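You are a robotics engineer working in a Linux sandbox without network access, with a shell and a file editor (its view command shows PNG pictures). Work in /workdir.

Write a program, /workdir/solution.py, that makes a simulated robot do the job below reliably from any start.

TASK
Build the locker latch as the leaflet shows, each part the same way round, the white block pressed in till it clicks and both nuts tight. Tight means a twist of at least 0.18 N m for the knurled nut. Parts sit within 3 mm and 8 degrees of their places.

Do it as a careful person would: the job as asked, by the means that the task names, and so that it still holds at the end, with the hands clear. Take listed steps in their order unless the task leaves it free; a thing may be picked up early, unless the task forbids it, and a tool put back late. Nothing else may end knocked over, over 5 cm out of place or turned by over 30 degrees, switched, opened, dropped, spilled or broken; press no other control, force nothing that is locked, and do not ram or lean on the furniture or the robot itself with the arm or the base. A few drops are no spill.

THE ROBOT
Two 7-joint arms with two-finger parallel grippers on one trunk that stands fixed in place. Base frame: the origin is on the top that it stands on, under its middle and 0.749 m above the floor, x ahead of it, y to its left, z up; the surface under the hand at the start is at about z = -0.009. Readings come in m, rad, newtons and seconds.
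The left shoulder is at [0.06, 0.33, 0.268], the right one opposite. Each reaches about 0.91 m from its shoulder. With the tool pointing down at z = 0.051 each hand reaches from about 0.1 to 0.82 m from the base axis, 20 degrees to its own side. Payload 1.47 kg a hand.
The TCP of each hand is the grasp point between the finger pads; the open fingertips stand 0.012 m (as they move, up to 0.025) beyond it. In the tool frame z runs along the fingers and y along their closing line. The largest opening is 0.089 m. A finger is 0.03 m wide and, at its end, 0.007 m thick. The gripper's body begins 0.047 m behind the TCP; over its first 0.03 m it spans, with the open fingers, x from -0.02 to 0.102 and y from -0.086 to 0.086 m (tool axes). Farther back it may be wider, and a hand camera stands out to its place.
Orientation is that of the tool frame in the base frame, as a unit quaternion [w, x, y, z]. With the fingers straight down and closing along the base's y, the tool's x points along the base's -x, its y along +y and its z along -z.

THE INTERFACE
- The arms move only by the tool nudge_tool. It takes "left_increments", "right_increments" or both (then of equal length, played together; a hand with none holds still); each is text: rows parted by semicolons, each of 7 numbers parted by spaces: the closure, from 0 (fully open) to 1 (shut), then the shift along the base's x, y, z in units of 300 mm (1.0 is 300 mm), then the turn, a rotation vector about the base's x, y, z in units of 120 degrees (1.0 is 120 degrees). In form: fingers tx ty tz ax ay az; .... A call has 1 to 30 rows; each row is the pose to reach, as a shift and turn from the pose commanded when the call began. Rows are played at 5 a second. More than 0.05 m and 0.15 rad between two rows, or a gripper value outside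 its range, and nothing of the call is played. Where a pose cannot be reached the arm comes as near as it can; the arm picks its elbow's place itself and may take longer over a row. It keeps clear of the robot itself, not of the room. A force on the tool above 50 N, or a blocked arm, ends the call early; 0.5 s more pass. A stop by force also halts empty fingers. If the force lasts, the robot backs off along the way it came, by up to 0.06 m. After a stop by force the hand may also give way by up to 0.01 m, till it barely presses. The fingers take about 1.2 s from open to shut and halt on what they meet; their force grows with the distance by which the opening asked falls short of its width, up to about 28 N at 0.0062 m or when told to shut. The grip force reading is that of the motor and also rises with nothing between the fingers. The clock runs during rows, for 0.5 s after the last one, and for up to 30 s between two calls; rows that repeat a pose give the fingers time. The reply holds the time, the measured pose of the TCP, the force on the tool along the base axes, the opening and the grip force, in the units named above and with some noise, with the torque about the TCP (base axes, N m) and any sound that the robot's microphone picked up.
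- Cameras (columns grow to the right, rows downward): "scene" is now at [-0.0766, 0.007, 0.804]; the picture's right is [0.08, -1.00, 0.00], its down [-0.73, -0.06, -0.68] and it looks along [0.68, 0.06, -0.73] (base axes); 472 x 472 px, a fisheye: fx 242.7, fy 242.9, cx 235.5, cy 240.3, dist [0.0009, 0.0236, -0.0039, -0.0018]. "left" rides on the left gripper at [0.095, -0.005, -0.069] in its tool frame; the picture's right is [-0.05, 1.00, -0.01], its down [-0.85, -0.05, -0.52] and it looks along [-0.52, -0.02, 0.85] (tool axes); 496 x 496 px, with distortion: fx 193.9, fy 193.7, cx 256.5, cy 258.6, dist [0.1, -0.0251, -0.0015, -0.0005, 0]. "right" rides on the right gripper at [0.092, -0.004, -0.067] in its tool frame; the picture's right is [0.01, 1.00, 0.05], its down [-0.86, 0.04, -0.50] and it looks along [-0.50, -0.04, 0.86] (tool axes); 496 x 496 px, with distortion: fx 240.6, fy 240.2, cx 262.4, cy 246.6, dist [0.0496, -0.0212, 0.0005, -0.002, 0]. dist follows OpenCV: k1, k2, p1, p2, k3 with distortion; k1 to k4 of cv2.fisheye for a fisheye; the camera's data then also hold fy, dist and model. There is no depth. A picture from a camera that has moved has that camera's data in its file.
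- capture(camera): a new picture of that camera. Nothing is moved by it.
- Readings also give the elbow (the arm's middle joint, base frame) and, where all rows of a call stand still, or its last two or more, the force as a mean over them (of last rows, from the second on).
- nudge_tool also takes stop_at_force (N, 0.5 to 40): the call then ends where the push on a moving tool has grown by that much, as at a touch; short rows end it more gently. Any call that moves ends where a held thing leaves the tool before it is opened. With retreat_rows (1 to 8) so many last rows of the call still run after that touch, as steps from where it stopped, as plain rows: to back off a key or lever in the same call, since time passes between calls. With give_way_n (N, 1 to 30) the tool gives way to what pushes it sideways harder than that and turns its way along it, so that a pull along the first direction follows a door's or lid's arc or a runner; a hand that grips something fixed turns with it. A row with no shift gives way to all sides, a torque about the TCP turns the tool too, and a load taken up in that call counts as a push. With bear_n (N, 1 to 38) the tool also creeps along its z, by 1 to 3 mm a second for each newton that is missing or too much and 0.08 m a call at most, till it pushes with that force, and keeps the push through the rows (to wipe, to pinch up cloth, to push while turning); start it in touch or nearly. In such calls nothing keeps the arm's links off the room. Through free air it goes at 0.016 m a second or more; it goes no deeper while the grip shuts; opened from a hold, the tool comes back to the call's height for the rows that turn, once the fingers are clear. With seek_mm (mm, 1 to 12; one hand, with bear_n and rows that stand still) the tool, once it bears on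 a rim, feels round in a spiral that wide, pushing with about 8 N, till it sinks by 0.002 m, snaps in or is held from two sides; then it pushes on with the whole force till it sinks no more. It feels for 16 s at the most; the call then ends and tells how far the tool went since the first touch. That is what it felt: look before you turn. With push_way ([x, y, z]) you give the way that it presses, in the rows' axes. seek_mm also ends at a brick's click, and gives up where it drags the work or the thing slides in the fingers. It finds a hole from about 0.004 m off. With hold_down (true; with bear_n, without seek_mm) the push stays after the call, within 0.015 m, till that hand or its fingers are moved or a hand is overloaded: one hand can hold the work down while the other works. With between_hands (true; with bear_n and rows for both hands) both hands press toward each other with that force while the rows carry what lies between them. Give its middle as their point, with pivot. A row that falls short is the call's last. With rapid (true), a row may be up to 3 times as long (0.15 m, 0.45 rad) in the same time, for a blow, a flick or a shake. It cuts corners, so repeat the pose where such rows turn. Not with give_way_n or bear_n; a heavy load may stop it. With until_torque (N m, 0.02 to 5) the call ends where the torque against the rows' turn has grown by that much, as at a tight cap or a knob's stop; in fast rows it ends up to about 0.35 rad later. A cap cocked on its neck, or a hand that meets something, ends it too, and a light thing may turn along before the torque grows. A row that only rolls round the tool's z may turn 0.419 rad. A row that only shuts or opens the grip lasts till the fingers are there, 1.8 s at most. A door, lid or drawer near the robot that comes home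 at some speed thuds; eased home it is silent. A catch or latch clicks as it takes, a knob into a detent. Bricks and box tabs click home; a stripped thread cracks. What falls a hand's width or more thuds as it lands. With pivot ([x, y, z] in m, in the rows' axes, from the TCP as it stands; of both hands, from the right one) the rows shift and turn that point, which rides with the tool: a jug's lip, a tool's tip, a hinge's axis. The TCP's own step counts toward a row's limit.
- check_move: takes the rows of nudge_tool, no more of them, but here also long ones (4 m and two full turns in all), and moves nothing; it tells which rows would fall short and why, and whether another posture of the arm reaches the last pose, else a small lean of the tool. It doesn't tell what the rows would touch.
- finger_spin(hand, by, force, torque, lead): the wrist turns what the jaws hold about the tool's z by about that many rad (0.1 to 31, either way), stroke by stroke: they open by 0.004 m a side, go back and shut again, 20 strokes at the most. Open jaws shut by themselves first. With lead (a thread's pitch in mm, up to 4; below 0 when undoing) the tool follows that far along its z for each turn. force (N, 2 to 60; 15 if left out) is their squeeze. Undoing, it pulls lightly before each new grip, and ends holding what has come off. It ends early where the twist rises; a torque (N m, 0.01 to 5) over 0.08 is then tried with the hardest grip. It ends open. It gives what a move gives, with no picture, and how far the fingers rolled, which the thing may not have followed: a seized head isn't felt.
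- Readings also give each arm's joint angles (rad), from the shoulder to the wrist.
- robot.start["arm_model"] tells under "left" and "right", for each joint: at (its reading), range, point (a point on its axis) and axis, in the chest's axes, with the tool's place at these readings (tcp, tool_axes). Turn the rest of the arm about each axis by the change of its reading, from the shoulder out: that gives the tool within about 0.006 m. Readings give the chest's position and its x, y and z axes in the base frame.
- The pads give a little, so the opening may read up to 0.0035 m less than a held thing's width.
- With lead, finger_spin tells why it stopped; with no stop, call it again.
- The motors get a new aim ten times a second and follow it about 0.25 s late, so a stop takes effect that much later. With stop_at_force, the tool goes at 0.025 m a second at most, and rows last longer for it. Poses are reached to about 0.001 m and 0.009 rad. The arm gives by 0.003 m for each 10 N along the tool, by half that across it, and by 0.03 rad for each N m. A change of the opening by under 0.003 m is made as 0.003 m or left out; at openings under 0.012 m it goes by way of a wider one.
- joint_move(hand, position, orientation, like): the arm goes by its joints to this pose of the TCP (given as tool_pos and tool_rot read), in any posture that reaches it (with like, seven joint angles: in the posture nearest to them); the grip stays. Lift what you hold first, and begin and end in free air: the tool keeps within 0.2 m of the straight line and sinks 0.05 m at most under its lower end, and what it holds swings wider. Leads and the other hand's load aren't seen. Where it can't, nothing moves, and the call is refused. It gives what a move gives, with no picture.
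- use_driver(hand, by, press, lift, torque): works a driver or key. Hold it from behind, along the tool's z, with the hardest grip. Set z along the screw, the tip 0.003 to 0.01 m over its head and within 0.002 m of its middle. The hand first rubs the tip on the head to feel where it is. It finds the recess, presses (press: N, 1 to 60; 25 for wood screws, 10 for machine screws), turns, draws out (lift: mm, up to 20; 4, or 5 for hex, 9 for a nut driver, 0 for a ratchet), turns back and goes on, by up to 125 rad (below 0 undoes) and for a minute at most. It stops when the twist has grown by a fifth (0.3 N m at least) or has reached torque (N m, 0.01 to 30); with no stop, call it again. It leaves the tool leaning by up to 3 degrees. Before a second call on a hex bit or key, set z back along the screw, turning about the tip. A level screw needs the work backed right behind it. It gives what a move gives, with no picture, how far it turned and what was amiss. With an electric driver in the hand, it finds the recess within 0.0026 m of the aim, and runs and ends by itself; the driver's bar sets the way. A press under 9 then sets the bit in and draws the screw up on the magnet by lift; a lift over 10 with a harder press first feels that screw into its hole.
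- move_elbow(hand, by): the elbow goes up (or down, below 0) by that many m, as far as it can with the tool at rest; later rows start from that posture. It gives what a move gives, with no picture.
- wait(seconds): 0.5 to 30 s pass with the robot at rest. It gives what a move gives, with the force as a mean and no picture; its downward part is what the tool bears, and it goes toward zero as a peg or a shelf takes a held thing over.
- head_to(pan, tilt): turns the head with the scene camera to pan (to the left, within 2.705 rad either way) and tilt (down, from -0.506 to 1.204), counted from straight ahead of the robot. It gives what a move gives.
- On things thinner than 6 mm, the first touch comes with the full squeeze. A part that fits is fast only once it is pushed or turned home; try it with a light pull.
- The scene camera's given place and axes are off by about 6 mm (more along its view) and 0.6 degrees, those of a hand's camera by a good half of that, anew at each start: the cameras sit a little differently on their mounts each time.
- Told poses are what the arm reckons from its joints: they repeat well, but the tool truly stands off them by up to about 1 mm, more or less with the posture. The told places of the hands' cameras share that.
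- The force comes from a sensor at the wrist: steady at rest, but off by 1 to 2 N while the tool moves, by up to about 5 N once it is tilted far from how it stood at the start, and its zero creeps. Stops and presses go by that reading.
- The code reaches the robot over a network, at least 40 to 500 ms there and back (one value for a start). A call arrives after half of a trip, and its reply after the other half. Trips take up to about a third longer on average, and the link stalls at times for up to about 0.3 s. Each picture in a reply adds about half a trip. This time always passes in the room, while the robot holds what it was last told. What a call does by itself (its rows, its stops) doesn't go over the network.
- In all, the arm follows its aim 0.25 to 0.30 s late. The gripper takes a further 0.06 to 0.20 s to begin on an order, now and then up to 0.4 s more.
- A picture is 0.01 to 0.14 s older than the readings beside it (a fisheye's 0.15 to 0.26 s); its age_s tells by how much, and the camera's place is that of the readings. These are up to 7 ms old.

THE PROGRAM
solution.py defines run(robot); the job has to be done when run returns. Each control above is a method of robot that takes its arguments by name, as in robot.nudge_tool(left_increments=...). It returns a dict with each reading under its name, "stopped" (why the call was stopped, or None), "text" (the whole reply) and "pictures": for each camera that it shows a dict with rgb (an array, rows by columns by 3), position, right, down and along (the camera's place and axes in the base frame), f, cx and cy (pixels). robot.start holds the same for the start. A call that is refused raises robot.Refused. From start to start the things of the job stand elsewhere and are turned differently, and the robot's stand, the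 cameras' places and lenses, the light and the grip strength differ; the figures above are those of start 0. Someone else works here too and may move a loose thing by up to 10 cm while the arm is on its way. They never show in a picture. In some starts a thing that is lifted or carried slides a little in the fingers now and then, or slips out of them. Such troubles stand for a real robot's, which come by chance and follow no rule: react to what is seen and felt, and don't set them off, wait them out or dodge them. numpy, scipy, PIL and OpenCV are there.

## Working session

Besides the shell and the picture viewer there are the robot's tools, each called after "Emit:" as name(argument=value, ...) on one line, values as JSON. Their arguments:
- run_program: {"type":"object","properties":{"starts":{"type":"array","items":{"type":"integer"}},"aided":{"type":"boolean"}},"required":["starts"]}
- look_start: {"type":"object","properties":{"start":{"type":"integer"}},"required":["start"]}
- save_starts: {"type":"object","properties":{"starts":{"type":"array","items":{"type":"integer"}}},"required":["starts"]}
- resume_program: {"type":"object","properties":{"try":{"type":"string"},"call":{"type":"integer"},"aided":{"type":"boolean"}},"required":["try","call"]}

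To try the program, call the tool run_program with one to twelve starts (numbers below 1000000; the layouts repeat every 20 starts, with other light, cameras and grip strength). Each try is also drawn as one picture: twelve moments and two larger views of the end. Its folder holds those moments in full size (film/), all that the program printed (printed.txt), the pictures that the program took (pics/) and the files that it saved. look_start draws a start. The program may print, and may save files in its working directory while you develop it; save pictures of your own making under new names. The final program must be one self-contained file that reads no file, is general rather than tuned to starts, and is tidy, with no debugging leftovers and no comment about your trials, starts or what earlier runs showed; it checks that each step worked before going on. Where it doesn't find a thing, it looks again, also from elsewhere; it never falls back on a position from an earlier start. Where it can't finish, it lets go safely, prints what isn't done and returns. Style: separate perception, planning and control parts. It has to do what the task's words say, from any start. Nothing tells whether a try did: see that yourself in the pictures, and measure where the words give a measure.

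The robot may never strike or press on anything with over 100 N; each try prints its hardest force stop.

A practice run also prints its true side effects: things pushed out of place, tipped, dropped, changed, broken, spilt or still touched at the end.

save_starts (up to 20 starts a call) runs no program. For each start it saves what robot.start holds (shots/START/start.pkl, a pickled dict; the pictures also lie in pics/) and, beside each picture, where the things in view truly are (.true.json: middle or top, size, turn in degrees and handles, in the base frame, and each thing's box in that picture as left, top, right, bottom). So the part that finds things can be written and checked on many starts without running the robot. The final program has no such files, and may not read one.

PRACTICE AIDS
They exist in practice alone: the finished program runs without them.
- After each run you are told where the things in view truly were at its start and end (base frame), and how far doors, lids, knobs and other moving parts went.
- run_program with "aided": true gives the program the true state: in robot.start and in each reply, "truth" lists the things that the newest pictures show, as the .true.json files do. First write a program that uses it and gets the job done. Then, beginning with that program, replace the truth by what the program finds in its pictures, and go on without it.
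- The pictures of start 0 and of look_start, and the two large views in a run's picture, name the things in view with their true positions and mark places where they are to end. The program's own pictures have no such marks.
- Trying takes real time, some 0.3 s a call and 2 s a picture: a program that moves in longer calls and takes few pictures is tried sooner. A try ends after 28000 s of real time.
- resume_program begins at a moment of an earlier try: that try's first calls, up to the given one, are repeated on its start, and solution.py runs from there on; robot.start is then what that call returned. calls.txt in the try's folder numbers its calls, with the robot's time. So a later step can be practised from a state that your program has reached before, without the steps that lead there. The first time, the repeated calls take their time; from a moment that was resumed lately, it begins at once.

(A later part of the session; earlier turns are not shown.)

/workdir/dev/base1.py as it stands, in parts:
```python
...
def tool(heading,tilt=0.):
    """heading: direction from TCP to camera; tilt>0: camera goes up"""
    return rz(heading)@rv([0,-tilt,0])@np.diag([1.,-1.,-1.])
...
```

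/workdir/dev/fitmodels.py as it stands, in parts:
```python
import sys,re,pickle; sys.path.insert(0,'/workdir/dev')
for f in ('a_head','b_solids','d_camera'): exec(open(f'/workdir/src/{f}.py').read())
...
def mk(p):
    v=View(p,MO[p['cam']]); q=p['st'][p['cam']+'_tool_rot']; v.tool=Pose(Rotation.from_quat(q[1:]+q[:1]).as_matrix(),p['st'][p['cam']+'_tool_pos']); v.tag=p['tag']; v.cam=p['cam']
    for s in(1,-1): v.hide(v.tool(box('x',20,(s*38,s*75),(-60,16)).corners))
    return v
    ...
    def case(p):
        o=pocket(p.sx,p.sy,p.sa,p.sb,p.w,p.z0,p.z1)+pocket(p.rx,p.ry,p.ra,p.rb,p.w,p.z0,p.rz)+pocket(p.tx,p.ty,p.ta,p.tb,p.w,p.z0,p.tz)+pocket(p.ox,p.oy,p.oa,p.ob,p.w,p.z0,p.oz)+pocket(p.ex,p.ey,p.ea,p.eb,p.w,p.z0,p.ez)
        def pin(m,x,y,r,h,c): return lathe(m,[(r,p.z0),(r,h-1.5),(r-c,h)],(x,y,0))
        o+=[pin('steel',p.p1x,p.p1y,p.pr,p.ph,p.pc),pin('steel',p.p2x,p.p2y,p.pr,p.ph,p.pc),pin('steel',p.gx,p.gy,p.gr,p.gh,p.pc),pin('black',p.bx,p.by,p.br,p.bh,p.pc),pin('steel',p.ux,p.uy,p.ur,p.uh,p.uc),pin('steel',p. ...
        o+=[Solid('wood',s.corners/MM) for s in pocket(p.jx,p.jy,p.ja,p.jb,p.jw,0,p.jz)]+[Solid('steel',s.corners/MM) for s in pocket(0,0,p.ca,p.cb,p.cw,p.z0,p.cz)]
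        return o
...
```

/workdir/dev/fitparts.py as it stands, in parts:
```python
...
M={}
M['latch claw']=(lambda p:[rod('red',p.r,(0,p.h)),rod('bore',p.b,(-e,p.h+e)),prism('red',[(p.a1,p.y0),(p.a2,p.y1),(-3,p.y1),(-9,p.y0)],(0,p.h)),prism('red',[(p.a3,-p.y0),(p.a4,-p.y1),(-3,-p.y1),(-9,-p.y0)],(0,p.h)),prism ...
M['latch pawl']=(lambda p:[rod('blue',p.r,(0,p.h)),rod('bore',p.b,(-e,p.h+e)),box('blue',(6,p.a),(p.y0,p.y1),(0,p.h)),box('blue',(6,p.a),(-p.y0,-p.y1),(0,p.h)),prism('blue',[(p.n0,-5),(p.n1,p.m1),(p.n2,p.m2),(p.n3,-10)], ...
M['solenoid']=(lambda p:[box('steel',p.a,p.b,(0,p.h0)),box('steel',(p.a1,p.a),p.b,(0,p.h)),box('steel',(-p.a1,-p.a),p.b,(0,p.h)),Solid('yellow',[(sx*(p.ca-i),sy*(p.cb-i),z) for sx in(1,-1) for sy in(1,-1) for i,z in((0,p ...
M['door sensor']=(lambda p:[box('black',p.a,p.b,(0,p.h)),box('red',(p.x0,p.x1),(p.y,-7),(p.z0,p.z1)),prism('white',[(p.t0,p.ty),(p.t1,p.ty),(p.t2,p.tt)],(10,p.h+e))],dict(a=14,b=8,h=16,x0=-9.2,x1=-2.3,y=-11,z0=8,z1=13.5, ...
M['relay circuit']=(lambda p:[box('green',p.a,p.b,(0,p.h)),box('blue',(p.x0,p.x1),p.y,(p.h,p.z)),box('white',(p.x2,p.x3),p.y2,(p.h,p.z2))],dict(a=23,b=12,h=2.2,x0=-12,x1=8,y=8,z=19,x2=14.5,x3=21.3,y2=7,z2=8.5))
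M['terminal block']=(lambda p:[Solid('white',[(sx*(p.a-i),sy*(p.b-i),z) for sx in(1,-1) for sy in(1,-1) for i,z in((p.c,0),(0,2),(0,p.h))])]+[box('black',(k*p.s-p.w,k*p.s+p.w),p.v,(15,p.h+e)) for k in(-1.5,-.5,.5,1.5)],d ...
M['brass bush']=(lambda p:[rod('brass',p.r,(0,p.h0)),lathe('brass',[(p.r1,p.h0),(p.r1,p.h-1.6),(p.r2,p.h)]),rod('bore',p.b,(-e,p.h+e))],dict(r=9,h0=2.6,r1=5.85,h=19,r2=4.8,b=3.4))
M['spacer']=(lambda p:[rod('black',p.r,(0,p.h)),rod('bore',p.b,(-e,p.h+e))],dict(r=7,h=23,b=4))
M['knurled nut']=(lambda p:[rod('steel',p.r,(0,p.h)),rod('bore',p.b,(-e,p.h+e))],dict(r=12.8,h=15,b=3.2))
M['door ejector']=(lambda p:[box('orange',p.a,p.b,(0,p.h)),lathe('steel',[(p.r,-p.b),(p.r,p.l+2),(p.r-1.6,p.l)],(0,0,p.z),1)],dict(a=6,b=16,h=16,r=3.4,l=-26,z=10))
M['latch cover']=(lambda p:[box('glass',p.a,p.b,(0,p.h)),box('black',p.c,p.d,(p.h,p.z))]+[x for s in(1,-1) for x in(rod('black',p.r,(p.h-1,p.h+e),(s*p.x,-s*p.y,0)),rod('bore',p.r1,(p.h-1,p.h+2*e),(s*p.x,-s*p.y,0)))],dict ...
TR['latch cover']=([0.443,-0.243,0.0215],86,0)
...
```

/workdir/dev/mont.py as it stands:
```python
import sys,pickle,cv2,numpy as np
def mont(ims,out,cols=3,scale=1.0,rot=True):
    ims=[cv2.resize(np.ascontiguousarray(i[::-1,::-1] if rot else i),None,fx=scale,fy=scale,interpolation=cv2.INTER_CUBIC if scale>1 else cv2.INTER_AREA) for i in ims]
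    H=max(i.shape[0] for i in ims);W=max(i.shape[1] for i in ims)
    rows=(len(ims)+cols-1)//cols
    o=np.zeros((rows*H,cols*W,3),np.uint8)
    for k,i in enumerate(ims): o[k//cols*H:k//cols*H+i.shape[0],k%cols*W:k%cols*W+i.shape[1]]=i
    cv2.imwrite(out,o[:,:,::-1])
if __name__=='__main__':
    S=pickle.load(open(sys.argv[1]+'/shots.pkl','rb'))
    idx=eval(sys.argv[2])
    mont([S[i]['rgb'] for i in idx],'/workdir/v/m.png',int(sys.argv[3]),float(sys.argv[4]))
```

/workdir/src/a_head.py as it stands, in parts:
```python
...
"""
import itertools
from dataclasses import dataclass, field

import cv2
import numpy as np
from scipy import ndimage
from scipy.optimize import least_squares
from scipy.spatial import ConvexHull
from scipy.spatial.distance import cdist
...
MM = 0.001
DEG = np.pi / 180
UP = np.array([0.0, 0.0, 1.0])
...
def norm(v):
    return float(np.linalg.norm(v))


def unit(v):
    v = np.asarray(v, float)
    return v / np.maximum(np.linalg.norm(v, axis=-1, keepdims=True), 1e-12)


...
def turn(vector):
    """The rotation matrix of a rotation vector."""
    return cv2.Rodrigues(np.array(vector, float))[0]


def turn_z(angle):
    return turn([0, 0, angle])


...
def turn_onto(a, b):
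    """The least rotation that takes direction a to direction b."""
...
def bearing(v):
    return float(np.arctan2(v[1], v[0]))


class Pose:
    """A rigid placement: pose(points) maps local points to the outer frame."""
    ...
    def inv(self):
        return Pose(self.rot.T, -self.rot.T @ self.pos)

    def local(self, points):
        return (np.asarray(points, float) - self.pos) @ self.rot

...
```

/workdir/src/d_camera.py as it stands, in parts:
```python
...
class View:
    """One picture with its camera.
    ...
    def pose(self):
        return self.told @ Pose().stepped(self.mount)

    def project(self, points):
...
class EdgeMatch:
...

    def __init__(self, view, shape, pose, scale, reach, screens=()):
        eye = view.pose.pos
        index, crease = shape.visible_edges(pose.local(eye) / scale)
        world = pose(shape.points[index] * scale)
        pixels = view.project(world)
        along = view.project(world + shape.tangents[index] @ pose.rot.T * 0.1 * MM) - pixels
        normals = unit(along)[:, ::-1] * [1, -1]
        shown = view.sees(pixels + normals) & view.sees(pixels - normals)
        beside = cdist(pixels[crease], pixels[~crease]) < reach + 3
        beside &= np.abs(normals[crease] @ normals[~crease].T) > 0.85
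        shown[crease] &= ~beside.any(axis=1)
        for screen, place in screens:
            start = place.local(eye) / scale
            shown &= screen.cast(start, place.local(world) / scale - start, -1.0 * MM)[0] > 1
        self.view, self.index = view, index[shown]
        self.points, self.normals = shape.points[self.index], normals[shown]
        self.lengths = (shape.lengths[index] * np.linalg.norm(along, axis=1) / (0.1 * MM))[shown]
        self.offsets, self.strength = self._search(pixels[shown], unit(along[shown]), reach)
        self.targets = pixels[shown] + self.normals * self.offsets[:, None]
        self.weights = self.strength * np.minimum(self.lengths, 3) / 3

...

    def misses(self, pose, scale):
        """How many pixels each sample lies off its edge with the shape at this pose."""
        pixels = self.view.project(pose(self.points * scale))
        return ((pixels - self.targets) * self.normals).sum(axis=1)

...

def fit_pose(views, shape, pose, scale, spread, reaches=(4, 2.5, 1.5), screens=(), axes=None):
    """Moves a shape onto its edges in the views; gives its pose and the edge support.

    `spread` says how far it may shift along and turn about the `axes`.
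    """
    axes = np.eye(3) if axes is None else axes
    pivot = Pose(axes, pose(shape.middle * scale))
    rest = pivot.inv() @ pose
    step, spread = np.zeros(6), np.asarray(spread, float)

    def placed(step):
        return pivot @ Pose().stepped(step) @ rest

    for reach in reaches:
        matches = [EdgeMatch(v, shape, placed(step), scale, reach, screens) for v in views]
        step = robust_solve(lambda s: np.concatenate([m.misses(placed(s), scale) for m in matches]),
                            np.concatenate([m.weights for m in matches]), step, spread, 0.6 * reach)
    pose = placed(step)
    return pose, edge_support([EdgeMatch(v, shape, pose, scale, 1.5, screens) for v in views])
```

View /workdir/v/m.png

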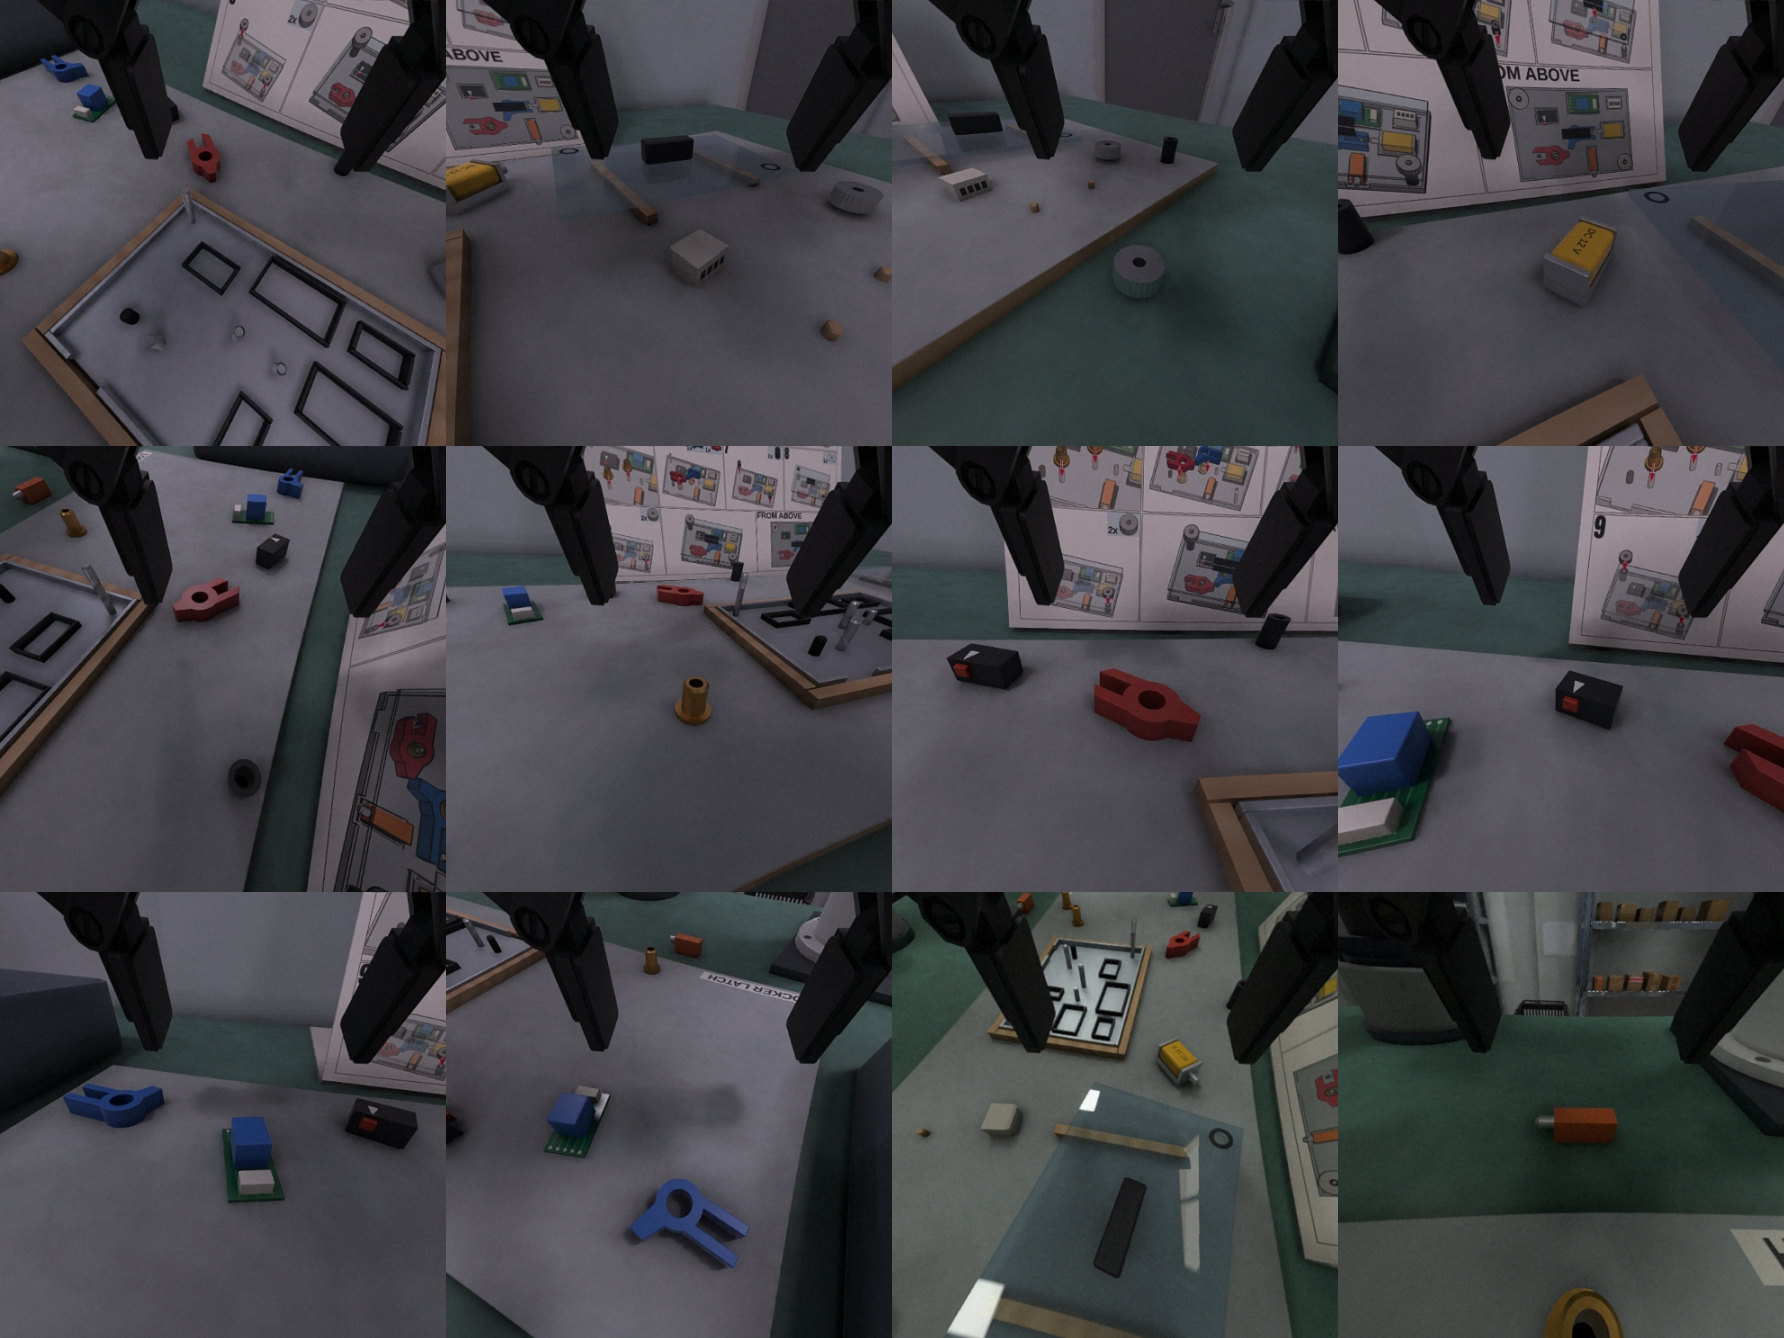

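View /workdir/v/m2.png

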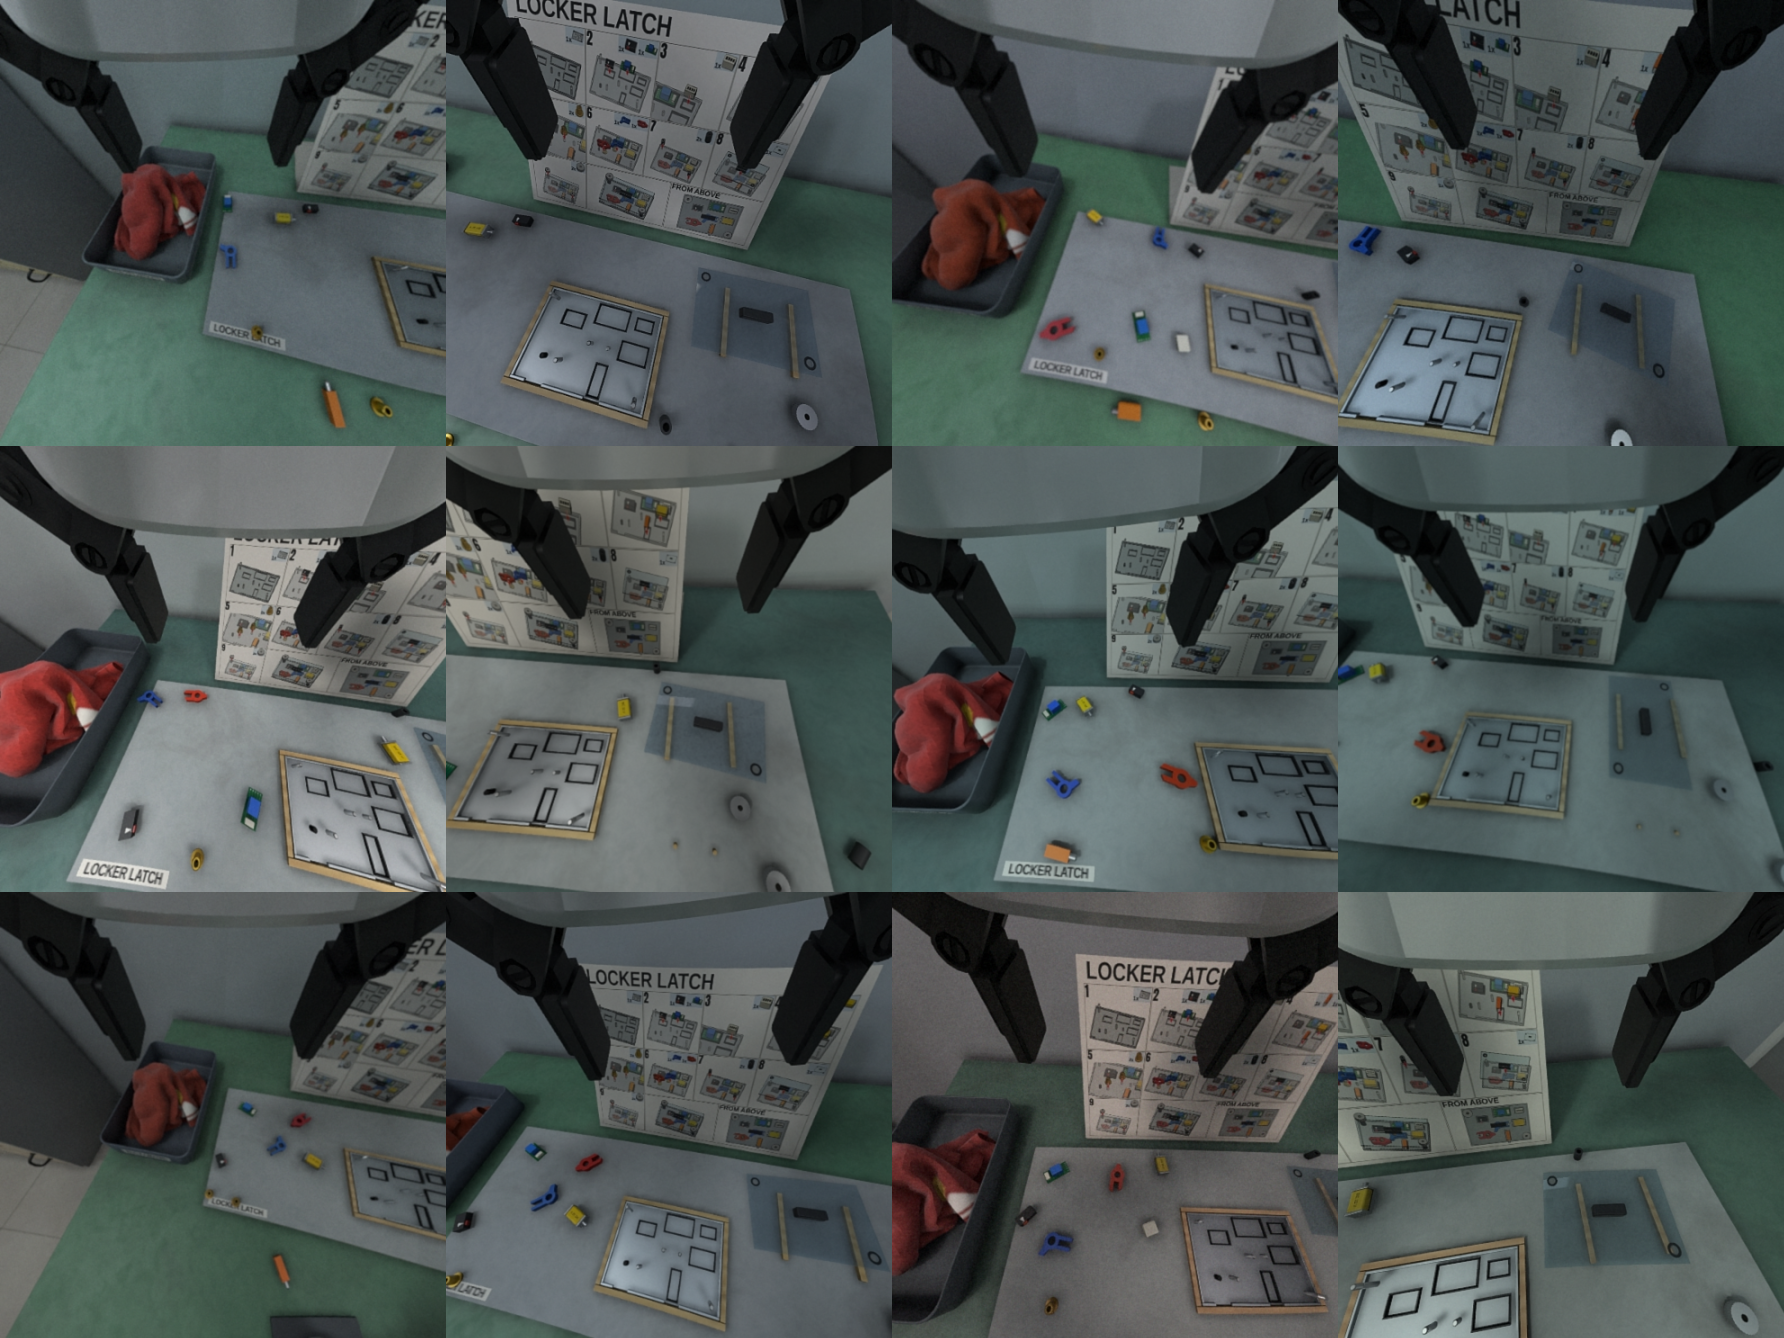

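```bash
cd /workdir; mkdir -p old; cp -r src old/src1
python3 - <<'E'
import re
s=open('src/a_head.py').read()
s=s.replace("import itertools\nfrom dataclasses import dataclass, field\n","import itertools\nfrom dataclasses import dataclass, field\nfrom functools import cached_property, lru_cache\n")
s=s.replace("from scipy.optimize import least_squares\n","")
s+='''

def level_pose(position, yaw):
    return Pose(turn_z(yaw), position)


def tool_axes(heading, tilt=0.0):
    """A tool pointing down with its camera toward `heading`; a tilt raises the camera."""
    return turn_z(heading) @ turn([0, -tilt, 0]) @ np.diag([1.0, -1.0, -1.0])


def heading_of(tool):
    return bearing(tool.rot[:, 1]) + np.pi / 2


def grid(half_x, half_y, step):
    """Level shifts that fill a rectangle round zero."""
    xs, ys = (np.arange(-round(h / step), round(h / step) + 1) * step for h in (half_x, half_y))
    return np.stack(np.meshgrid(xs, ys, [0.0]), axis=-1).reshape(-1, 3)
'''
open('src/a_head.py','w').write(s)
E
cat > src/b_solids.py <<'E'


# =============================================================================
# Shapes
# =============================================================================

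class Solid:
    """A convex piece of one material, given by its corners in millimetres."""

    def __init__(self, material, corners):
        self.material = material
        self.corners = np.array(corners, float) * MM
        self.hull = ConvexHull(self.corners)
        equations = self.hull.equations
        first = (equations[:, :3] @ equations[:, :3].T > 1 - 1e-9).argmax(axis=1)
        self.planes = equations[np.unique(first)]
        self.face_of = first

    def edges(self):
        """Yields each edge as its two ends and the normals on its two sides."""
        hull = self.hull
        for i, neighbours in enumerate(hull.neighbors):
            for k, j in enumerate(neighbours):
                if j > i and self.face_of[i] != self.face_of[j]:
                    a, b = self.corners[np.delete(hull.simplices[i], k)]
                    yield a, b, hull.equations[i, :3], hull.equations[j, :3]

    def depth(self, points):
        """How far points lie inside; below zero outside."""
        return -(points @ self.planes[:, :3].T + self.planes[:, 3]).max(axis=1)


def spans(*ranges):
    """Ranges as pairs; a single number stands for plus and minus it."""
    return np.array([(-r, r) if np.isscalar(r) else r for r in ranges], float)


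def box(material, x, y, z):
    return Solid(material, list(itertools.product(*spans(x, y, z))))


def tiers(material, *layers):
    """The hull of rectangles given as (x range, y range, z)."""
    return Solid(material, [(a, b, z) for x, y, z in layers
                            for a, b in itertools.product(*spans(x, y))])


def prism(material, outline, z):
    return Solid(material, [(x, y, h) for x, y in outline for h in z])


def lathe(material, profile, at=(0, 0, 0), axis=2, sides=20):
    """A turned piece from (radius, place along the axis) pairs."""
    angles = np.arange(sides) * 2 * np.pi / sides
    swell = 3 / (1 + 2 * np.cos(np.pi / sides))
    corners = [(r * swell * np.cos(a), r * swell * np.sin(a), h)
               for r, h in profile for a in angles]
    return Solid(material, np.roll(corners, axis - 2, axis=1) + at)


def rod(material, radius, span, at=(0, 0, 0), axis=2):
    return lathe(material, [(radius, h) for h in span], at, axis)


class Shape:
    """A union of solids, with sample points along its edges."""

    def __init__(self, solids, spacing=1.2 * MM):
        self.solids, self.spacing = solids, spacing
        self.materials = np.array([s.material for s in solids])
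        self.corners = np.vstack([s.corners for s in solids])
        self.planes = np.vstack([s.planes for s in solids]).astype(np.float32)
        self.first_plane = np.cumsum([0] + [len(s.planes) for s in solids[:-1]])
        low, high = self.corners.min(axis=0), self.corners.max(axis=0)
        self.middle, self.size = (low + high) / 2, high - low
        self.radius = np.linalg.norm(self.corners - self.middle, axis=1).max()
        samples = np.vstack([self._edge_samples(i) for i in range(len(solids))])
        self.points, self.tangents, self.side_a, self.side_b = np.split(samples[:, :12], 4, axis=1)
        self.lengths, self.owner = samples[:, 12], samples[:, 13].astype(int)
        self.sharp = (self.side_a * self.side_b).sum(axis=1) < np.cos(25 * DEG)
        touching = np.array([s.depth(self.points) > -0.15 * MM for s in solids])
        unlike = self.materials[:, None] != self.materials[self.owner]
        self.border = (touching & unlike).any(axis=0)

    def _edge_samples(self, index):
        solid, rows = self.solids[index], []
        for a, b, side_a, side_b in solid.edges():
            count = max(1, round(norm(b - a) / self.spacing))
            shared = np.r_[unit(b - a), side_a, side_b, norm(b - a) / count, index]
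            places = a + np.outer((np.arange(count) + 0.5) / count, b - a)
            rows.append(np.c_[places, np.tile(shared, (count, 1))])
        rows = np.vstack(rows)
        for other in self.solids:
            if other is not solid:
                slack = -0.01 * MM if other.material == solid.material else 0.01 * MM
                rows = rows[other.depth(rows[:, :3]) < slack]
        return rows

    def scaled(self, scale):
        return Shape([Solid(s.material, s.corners * scale / MM) for s in self.solids], self.spacing)

    def cast(self, origins, rays, shrink=0.0):
        """For each ray, how far along it the shape begins (or inf) and with which solid."""
        normals = self.planes[:, :3].T
        rate = rays.astype(np.float32) @ normals
        rate[rate == 0] = 1e-12
        reach = -(origins @ normals + self.planes[:, 3] + shrink).astype(np.float32) / rate
        entering = rate < 0
        enter = np.maximum.reduceat(np.where(entering, reach, -np.inf), self.first_plane, axis=1)
        leave = np.minimum.reduceat(np.where(entering, np.inf, reach), self.first_plane, axis=1)
        enter[(enter > leave) | (leave < 0)] = np.inf
        return enter.min(axis=1), enter.argmin(axis=1)

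    def visible_edges(self, eye):
        """The edge samples that show from this point, and which of them are mere creases."""
        rays = self.points - eye
        front_a = (rays * self.side_a).sum(axis=1) < 0
        front_b = (rays * self.side_b).sum(axis=1) < 0
        shown = np.flatnonzero((front_a != front_b) | (front_a & self.sharp))
        shown = shown[self.cast(eye, rays[shown], 0.02 * MM)[0] > 1]
        return shown, (front_a & front_b & ~self.border)[shown]

    def distances(self, points, limit):
        """How far points lie outside, at least; no more than the limit."""
        result = np.full(len(points), float(limit))
        near = (np.abs(points - self.middle) < self.size / 2 + limit).all(axis=1)
        if near.any():
            beyond = self.planes[:, :3] @ points[near].T.astype(np.float32) + self.planes[:, 3:]
            nearest = np.maximum.reduceat(beyond, self.first_plane).min(axis=0)
            result[near] = np.minimum(nearest, limit)
        return result


@dataclass(eq=False)
class Body:
    """A shape at a place. The hands keep the margin away from it."""
    shape: Shape
    pose: Pose
    margin: float = 0.0

    @property
    def middle(self):
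        return self.pose(self.shape.middle)

    @property
    def corners(self):
        return self.pose(self.shape.corners)

    def distances(self, points, limit):
        return self.shape.distances(self.pose.local(points), limit + self.margin) - self.margin

    def gap(self, other, limit):
        """The room between two bodies beyond their margins; no more than the limit."""
        reach = limit + self.margin + other.margin
        for a, b in ((self, other), (other, self)):
            outside = np.abs(a.pose.local(b.middle) - a.shape.middle) - a.shape.size / 2
            if norm(np.maximum(outside, 0)) > b.shape.radius + reach:
                return limit
        return min(a.shape.distances((a.pose.inv() @ b.pose)(b.shape.points), reach).min()
                   for a, b in ((self, other), (other, self))) - reach + limit

    def hides(self, eye, points):
        """Which points it covers when seen from the eye."""
        start = self.pose.local(eye)
        rays = self.pose.local(points) - start
        aside = np.linalg.norm(np.cross(unit(rays), self.shape.middle - start), axis=1)
        hidden = aside < self.shape.radius + MM
        if hidden.any():
            hidden[hidden] = self.shape.cast(start, rays[hidden], -0.7 * MM)[0] < 1
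        return hidden
E
cat > src/c_kit.py <<'E'


# =============================================================================
# The kit, in millimetres at its nominal size; its true size is measured later
# =============================================================================

FLOOR = 3.4
SKIN = 0.05
ROUND = 24
PIVOTS = ((-2, 0), (-36, -28))
STUDS = ((-76, 46), (76, -46))


def frame(material, x, y, half_x, half_y, wall, z):
    """Four walls round a rectangle."""
    wide, deep = half_x + wall, half_y + wall
    return [solid for s in (1, -1) for solid in (
        box(material, (x - wide, x + wide), (y + s * half_y, y + s * deep), z),
        box(material, (x + s * half_x, x + s * wide), (y - deep, y + deep), z))]


def pin(material, place, radius, top):
    return lathe(material, [(radius, FLOOR), (radius, top - 1.5), (radius - 0.9, top)], (*place, 0))


def block(material, half_x, half_y, top):
    """A box with a lead-in round its foot."""
    return tiers(material, (half_x - 1.2, half_y - 1.2, 0), (half_x, half_y, 2), (half_x, half_y, top))


def bore(material, radius, top):
    return rod(material, radius, (-SKIN, top + SKIN))


CASE = Shape([
    *frame("black", -40, 24, 14.65, 8.65, 2.4, (FLOOR, 8.3)),
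    *frame("black", 16, 40, 23.65, 12.65, 2.4, (FLOOR, 7.0)),
    *frame("black", 66, 40, 11.65, 7.15, 2.4, (FLOOR, 8.3)),
    *frame("black", 60, 2, 18.65, 10.65, 2.4, (FLOOR, 8.2)),
    *frame("black", 22, -38, 6.65, 16.65, 2.4, (FLOOR, 8.2)),
    *frame("steel", 0, 0, 87.3, 57.3, 2.6, (FLOOR, 9.4)),
    *frame("wood", 0, 0, 91.2, 61.2, 7.4, (0, 7.8)),
    *[pin("steel", place, 2.95, 26) for place in PIVOTS],
    *[pin("steel", place, 2.8, 41) for place in STUDS],
    pin("steel", (24, 0), 2.75, 17), pin("black", (-59, -28), 3.5, 17)], 2 * MM)
BOARD = Shape([box("plain", 390, 150, (-12, 0))], 6 * MM)


@dataclass(eq=False)
class Pinch:
    """Two opposite faces that the pads may close on.

    In its frame they lie at plus and minus half the width along y, and `half`
    gives their extent along x and z.
    """
    frame: Pose
    width: float
    half: np.ndarray
    cost: float = 0.0

    def scaled(self, scale):
        frame = Pose(self.frame.rot, self.frame.pos * scale)
        return Pinch(frame, self.width * scale, self.half * scale, self.cost)


def pinch(axis, x, y, z, cost=0.0, yaw=0.0):
    """A pinch on the two faces of a box that lie across this axis."""
    ranges = spans(x, y, z) * MM
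    order = np.roll([0, 1, 2], 1 - "xyz".index(axis))
    half = np.ptp(ranges, axis=1)[order] / 2
    frame = Pose(turn_z(yaw * DEG)) @ Pose(np.eye(3)[:, order], ranges.mean(axis=1))
    return Pinch(frame, 2 * half[1], half[::2], cost)


@dataclass(eq=False)
class Kind:
    """A kind of part. When it is built in, its axes are those of the case.

    seats: where its origin goes, in the case's frame.
    entry: how far above its seat it first meets its pocket or pin.
    turns: how many turns about z leave it the same.
    rests: which of its directions may point up when it lies loose.
    """
    name: str
    shape: Shape
    seats: np.ndarray
    entry: float
    turns: int
    rests: np.ndarray
    pinches: list

    def scaled(self, scale):
        return Kind(self.name, self.shape.scaled(scale), self.seats * scale, self.entry * scale,
                    self.turns, self.rests, [p.scaled(scale) for p in self.pinches])

    def twins(self, pose):
        """The poses that look the same as this one."""
        return [pose @ Pose(turn_z(2 * np.pi * k / self.turns)) for k in range(self.turns)]

    def resting(self, up, yaw, place):
        """Its pose with this direction up, its middle over the place and its foot on it."""
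        rot = turn_z(yaw) @ turn_onto(up, UP)
        offset = rot @ self.shape.middle
        offset[2] = (self.shape.corners @ rot[2]).min()
        return Pose(rot, place - offset)


def kind(name, solids, seats, entry, turns, rests, pinches):
    return Kind(name, Shape(solids), np.array(seats) * MM, entry * MM, turns,
                unit([UP, *rests]), pinches)


X, Y, Z = np.eye(3)
KIT = [
    kind("door sensor",
         [block("black", 14, 8, 16), box("red", (-8.8, -2.1), (-10.9, -7), (8.3, 13.5)),
          prism("white", [(-8.1, 1), (-2.8, 1), (-5.4, -7.7)], (10, 16 + SKIN))],
         [(-40, 24, FLOOR)], 5, 1, [-Z, -Y, X, -X, (0, 1, 0.3)],
         [pinch("x", 14, 8, (2, 16)), pinch("z", 13, 7, (0, 16)),
          pinch("y", (0, 14), 8, (2, 16), 1.0)]),
    kind("relay circuit",
         [box("green", 23, 12, (0, 2.7)), box("blue", (-11.9, 8), 7.9, (2.7, 18.8)),
          box("white", (14, 21), 7, (2.7, 9.3))],
         [(16, 40, FLOOR)], 4, 1, [-Z, (0, 1, -0.25), (0, -1, -0.25)],
         [pinch("y", (-11, 7), 7.9, (4, 18.5)), pinch("x", (-11.9, 8), 7, (4, 18.5), 0.2),
          pinch("x", 23, 12, (0, 2.7), 1.5)]),
    kind("terminal block",
         [block("white", 11, 6.5, 19),
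          *[box("black", (x - 1.64, x + 1.64), 2.6, (15, 19 + SKIN)) for x in (-6.9, -2.3, 2.3, 6.9)]],
         [(66, 40, FLOOR)], 5, 2, [Y, X, -Z],
         [pinch("y", 11, 6.5, (2, 19)), pinch("x", 11, 6.5, (2, 19), 0.2)]),
    kind("door ejector",
         [block("orange", 6, 16, 15.9),
          lathe("steel", [(3.4, -16), (3.4, -24.1), (1.8, -26.1)], (0, 0, 10.4), 1)],
         [(22, -38, FLOOR)], 5, 1, [X, -X, -Z, -Y],
         [pinch("x", 6, 16, (2, 15.9)), pinch("z", 5, 15, (0, 15.9))]),
    kind("solenoid",
         [block("steel", 18, 9.9, 7.3), box("steel", (15.1, 18), 9.9, (2, 20)),
          box("steel", (-18, -15.1), 9.9, (2, 20)),
          tiers("yellow", (15, 9.6, 7.3), (15, 9.6, 18.2), (13.5, 8.1, 19.7)),
          rod("steel", 3.15, (-27, -18), (0, 0, 11.1), 0)],
         [(60, 2, FLOOR)], 5, 1, [Y, -Y, -Z, -X],
         [pinch("y", 18, 9.9, (2, 19)), pinch("z", 18, 9, (0, 20))]),
    kind("brass bush",
         [rod("brass", 9, (0, 3)), lathe("brass", [(6, 3), (6, 17.4), (5, 19)]), bore("hole", 3.26, 19)],
         [(*place, FLOOR) for place in PIVOTS], 22.6, ROUND, [(1, 0, -0.21), -Z],
         [pinch("y", 1, 6, (4, 17.4)), pinch("y", 1, 9, (0, 3), 2.0)]),
    kind("latch pawl",
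         [rod("blue", 11.5, (0, 12)), bore("plain", 6.36, 12),
          box("blue", (6, 31.9), (4.1, 8.9), (0, 12)), box("blue", (6, 31.9), (-8.9, -4.1), (0, 12)),
          prism("blue", [(-9.3, -5), (-13.8, -20.3), (-7, -21.2), (-1.8, -10)], (0, 12))],
         [(*PIVOTS[0], FLOOR + 3)], 16, 1, [-Z, (-0.08, -1, 0)],
         [pinch("y", (9, 31.9), 8.9, (0, 12)), pinch("z", (-11, 25), 8.9, (0, 12)),
          pinch("x", (-11.5, 32.7), (-8, -3), (0, 12), 2.0, yaw=-6.2)]),
    kind("latch claw",
         [rod("red", 13.5, (0, 12)), bore("plain", 6.36, 12),
          prism("red", [(-32.7, 5.05), (-27.9, 11.9), (-3, 11.9), (-9, 5.05)], (0, 12)),
          prism("red", [(-28.75, -5.05), (-23.9, -11.9), (-3, -11.9), (-9, -5.05)], (0, 12)),
          prism("red", [(10, 7.75), (21.9, 2.9), (21.9, -2.9), (10, -7.75)], (0, 12))],
         [(*PIVOTS[1], FLOOR + 3)], 16, 1, [-Z, (0.06, -1, 0), (0.07, 1, 0)],
         [pinch("y", (-23.9, -8), 11.9, (0, 12)), pinch("y", 1, 13.5, (0, 12), 1.5),
          pinch("z", (-24, 13), 11.9, (0, 12)), pinch("x", (-32.7, 21.9), (0, 5), (0, 12), 2.0)]),
    kind("spacer",
         [rod("black", 7, (0, 23)), bore("hole", 4.2, 23)],
         [(*place, FLOOR) for place in STUDS], 37.6, ROUND, [X],
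         [pinch("y", 1, 7, (0, 23))]),
    kind("latch cover",
         [box("glass", 90, 60, (0, 4.2)), box("black", 22, 7, (4.2, 22)),
          *[rod(material, radius, (3, 4.2 + k * SKIN), (*place, 0)) for place in STUDS
            for material, radius, k in (("hole", 8, 1), ("plain", 4.9, 2))]],
         [(0, 0, FLOOR + 23)], 14.6, 2, [],
         [pinch("y", 22, 7, (5, 22)), pinch("x", 22, 7, (5, 22), 1.0)]),
    kind("knurled nut",
         [rod("steel", 12.9, (0, 15)), bore("hole", 3.2, 15)],
         [(*place, FLOOR + 27.2) for place in STUDS], 10.4, ROUND, [X],
         [pinch("y", 1, 12.9, (0, 15))]),
]


def finger_reach(opening):
    """How far the fingertips stand beyond the TCP; the fingers swing on links."""
    return -0.0303 + np.sqrt(0.055 ** 2 - (opening / 2 - 0.0092) ** 2)


@lru_cache(maxsize=None)
def gripper_shape(opening_mm):
    half, tip = opening_mm / 2, finger_reach(opening_mm * MM) / MM
    knuckle = 68 + 0.22 * opening_mm
    solids = [tiers("plain", (22, 50, -43), (30, 56, -60), (40, 56, -110), (40, 45, -175)),
              box("plain", (-56, -20), 22, (-120, -75)),
              tiers("plain", ((84, 108), 20, -60), ((30, 112), 24, -100), ((30, 90), 24, -150)),
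              box("plain", 48, 48, (-320, -175))]
    for s in (1, -1):
        thin, thick = (s * half, s * (half + 7)), (s * half, s * (half + 13))
        solids += [
            tiers("plain", (13.3, thin, tip), (15, thin, tip - 1.7), (15, thin, tip - 14)),
            box("plain", 15, thick, (tip - 48, tip - 14)),
            tiers("plain", (16, (s * half, s * (half + 30)), tip - 44),
                  (20, (s * 12, s * knuckle), -42), (20, (s * 12, s * knuckle), -75))]
    return Shape(solids, 2.5 * MM)


def gripper(tool, opening):
    return Body(gripper_shape(int(np.ceil(min(opening, 0.089) / MM))), tool)
E
python3 - <<'E'
import re
s=open('/workdir/src/d_camera.py').read()
s=s.replace("def __init__(self, view, shape, pose, scale, reach, screens=()):","def __init__(self, view, shape, pose, reach, screens=()):")
s=s.replace("pose.local(eye) / scale)\n        world = pose(shape.points[index] * scale)","pose.local(eye))\n        world = pose(shape.points[index])")
s=s.replace('''        for screen, place in screens:
            start = place.local(eye) / scale
            shown &= screen.cast(start, place.local(world) / scale - start, -1.0 * MM)[0] > 1
''','''        for screen in screens:
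            shown &= ~screen.hides(eye, world)
''')
s=s.replace("def misses(self, pose, scale):","def misses(self, pose, scale=1.0):")
s=s.replace("def fit_pose(views, shape, pose, scale, spread,","def fit_pose(views, shape, pose, spread,")
s=s.replace("placed(step), scale, reach","placed(step), reach").replace("m.misses(placed(s), scale)","m.misses(placed(s))").replace("pose, scale, 1.5, screens","pose, 1.5, screens")
open('/workdir/src/d_camera.py','w').write(s)
E
cat > dev/env.py <<'E'
import sys,pickle,glob,time,os,json
sys.path.insert(0,'/workdir/dev')
from mont import mont
def note(*a): print(*a)
def keep(*a,**k): pass
for _f in sorted(glob.glob('/workdir/src/*.py')): exec(compile(open(_f).read(),_f,'exec'))
np.set_printoptions(precision=2,suppress=True,linewidth=190)
def qpose(st,h):
    q=st[h+'_tool_rot']; return Pose(Rotation.from_quat(list(q[1:])+[q[0]]).as_matrix(),st[h+'_tool_pos'])
def draw(v,bodies,k=2,gain=1.4,box=None):
    """picture with model edges; box=(cx,cy,half) crop"""
    if box is None: n=int(v.rgb.shape[0]*k); A=np.array([[k,0,(k-1)/2],[0,k,(k-1)/2]],float)
    else: n=k; k=n/(2*box[2]); A=np.array([[k,0,n/2-k*box[0]],[0,k,n/2-k*box[1]]])
    im=np.clip(cv2.warpAffine(np.float32(v.rgb),A,(n,n),flags=cv2.INTER_CUBIC)*gain,0,255).astype(np.uint8)
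    for b in bodies:
        i,_=b.shape.visible_edges(b.pose.local(v.pose.pos)); w=b.pose(b.shape.points[i]); w=w[v.pose.local(w)[:,2]>0.005]
        for p in (v.project(w)*k+A[:,2]).clip(-100,5000): cv2.circle(im,(int(p[0]*16),int(p[1]*16)),10,(255,0,255),-1,cv2.LINE_AA,4)
    return im
def around(v,b,n=240,gain=1.4,more=(),pad=1.2):
    al=v.project(b.corners).clip(0,496); lo,hi=al.min(0),al.max(0); c=(lo+hi)/2
    return draw(v,[b,*more],n,gain,(c[0],c[1],(hi-lo).max()/2*pad+4))
def label(im,t,y=12):
    cv2.putText(im,t,(2,y),cv2.FONT_HERSHEY_SIMPLEX,0.42,(255,255,0),1,cv2.LINE_AA); return im
E
cat > /tmp/t.py <<'E'
exec(open('/workdir/dev/env.py').read())
S=pickle.load(open('/workdir/runs/009_start24/shots.pkl','rb')); MO=pickle.load(open('/workdir/dev/mo24.pkl','rb'))
print([(i,p['tag']) for i,p in enumerate(S)])
ims=[]
for i in (0,4,6,11,13,5):
    p=S[i]; v=View(p,MO[p['cam']])
    ims.append(draw(v,[gripper(qpose(p['st'],'right'),p['st']['right_opening'])],1.25,2.2))
mont(ims,'/workdir/v/m.png',3,1)
E
python3 /tmp/t.py
```

```text
[(0, 'grip'), (1, 'own'), (2, 'grip'), (3, 'own'), (4, 'grip'), (5, 'own'), (6, 'far'), (7, 'grip'), (8, 'own'), (9, 'grip'), (10, 'own'), (11, 'grip'), (12, 'own'), (13, 'far')]
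```

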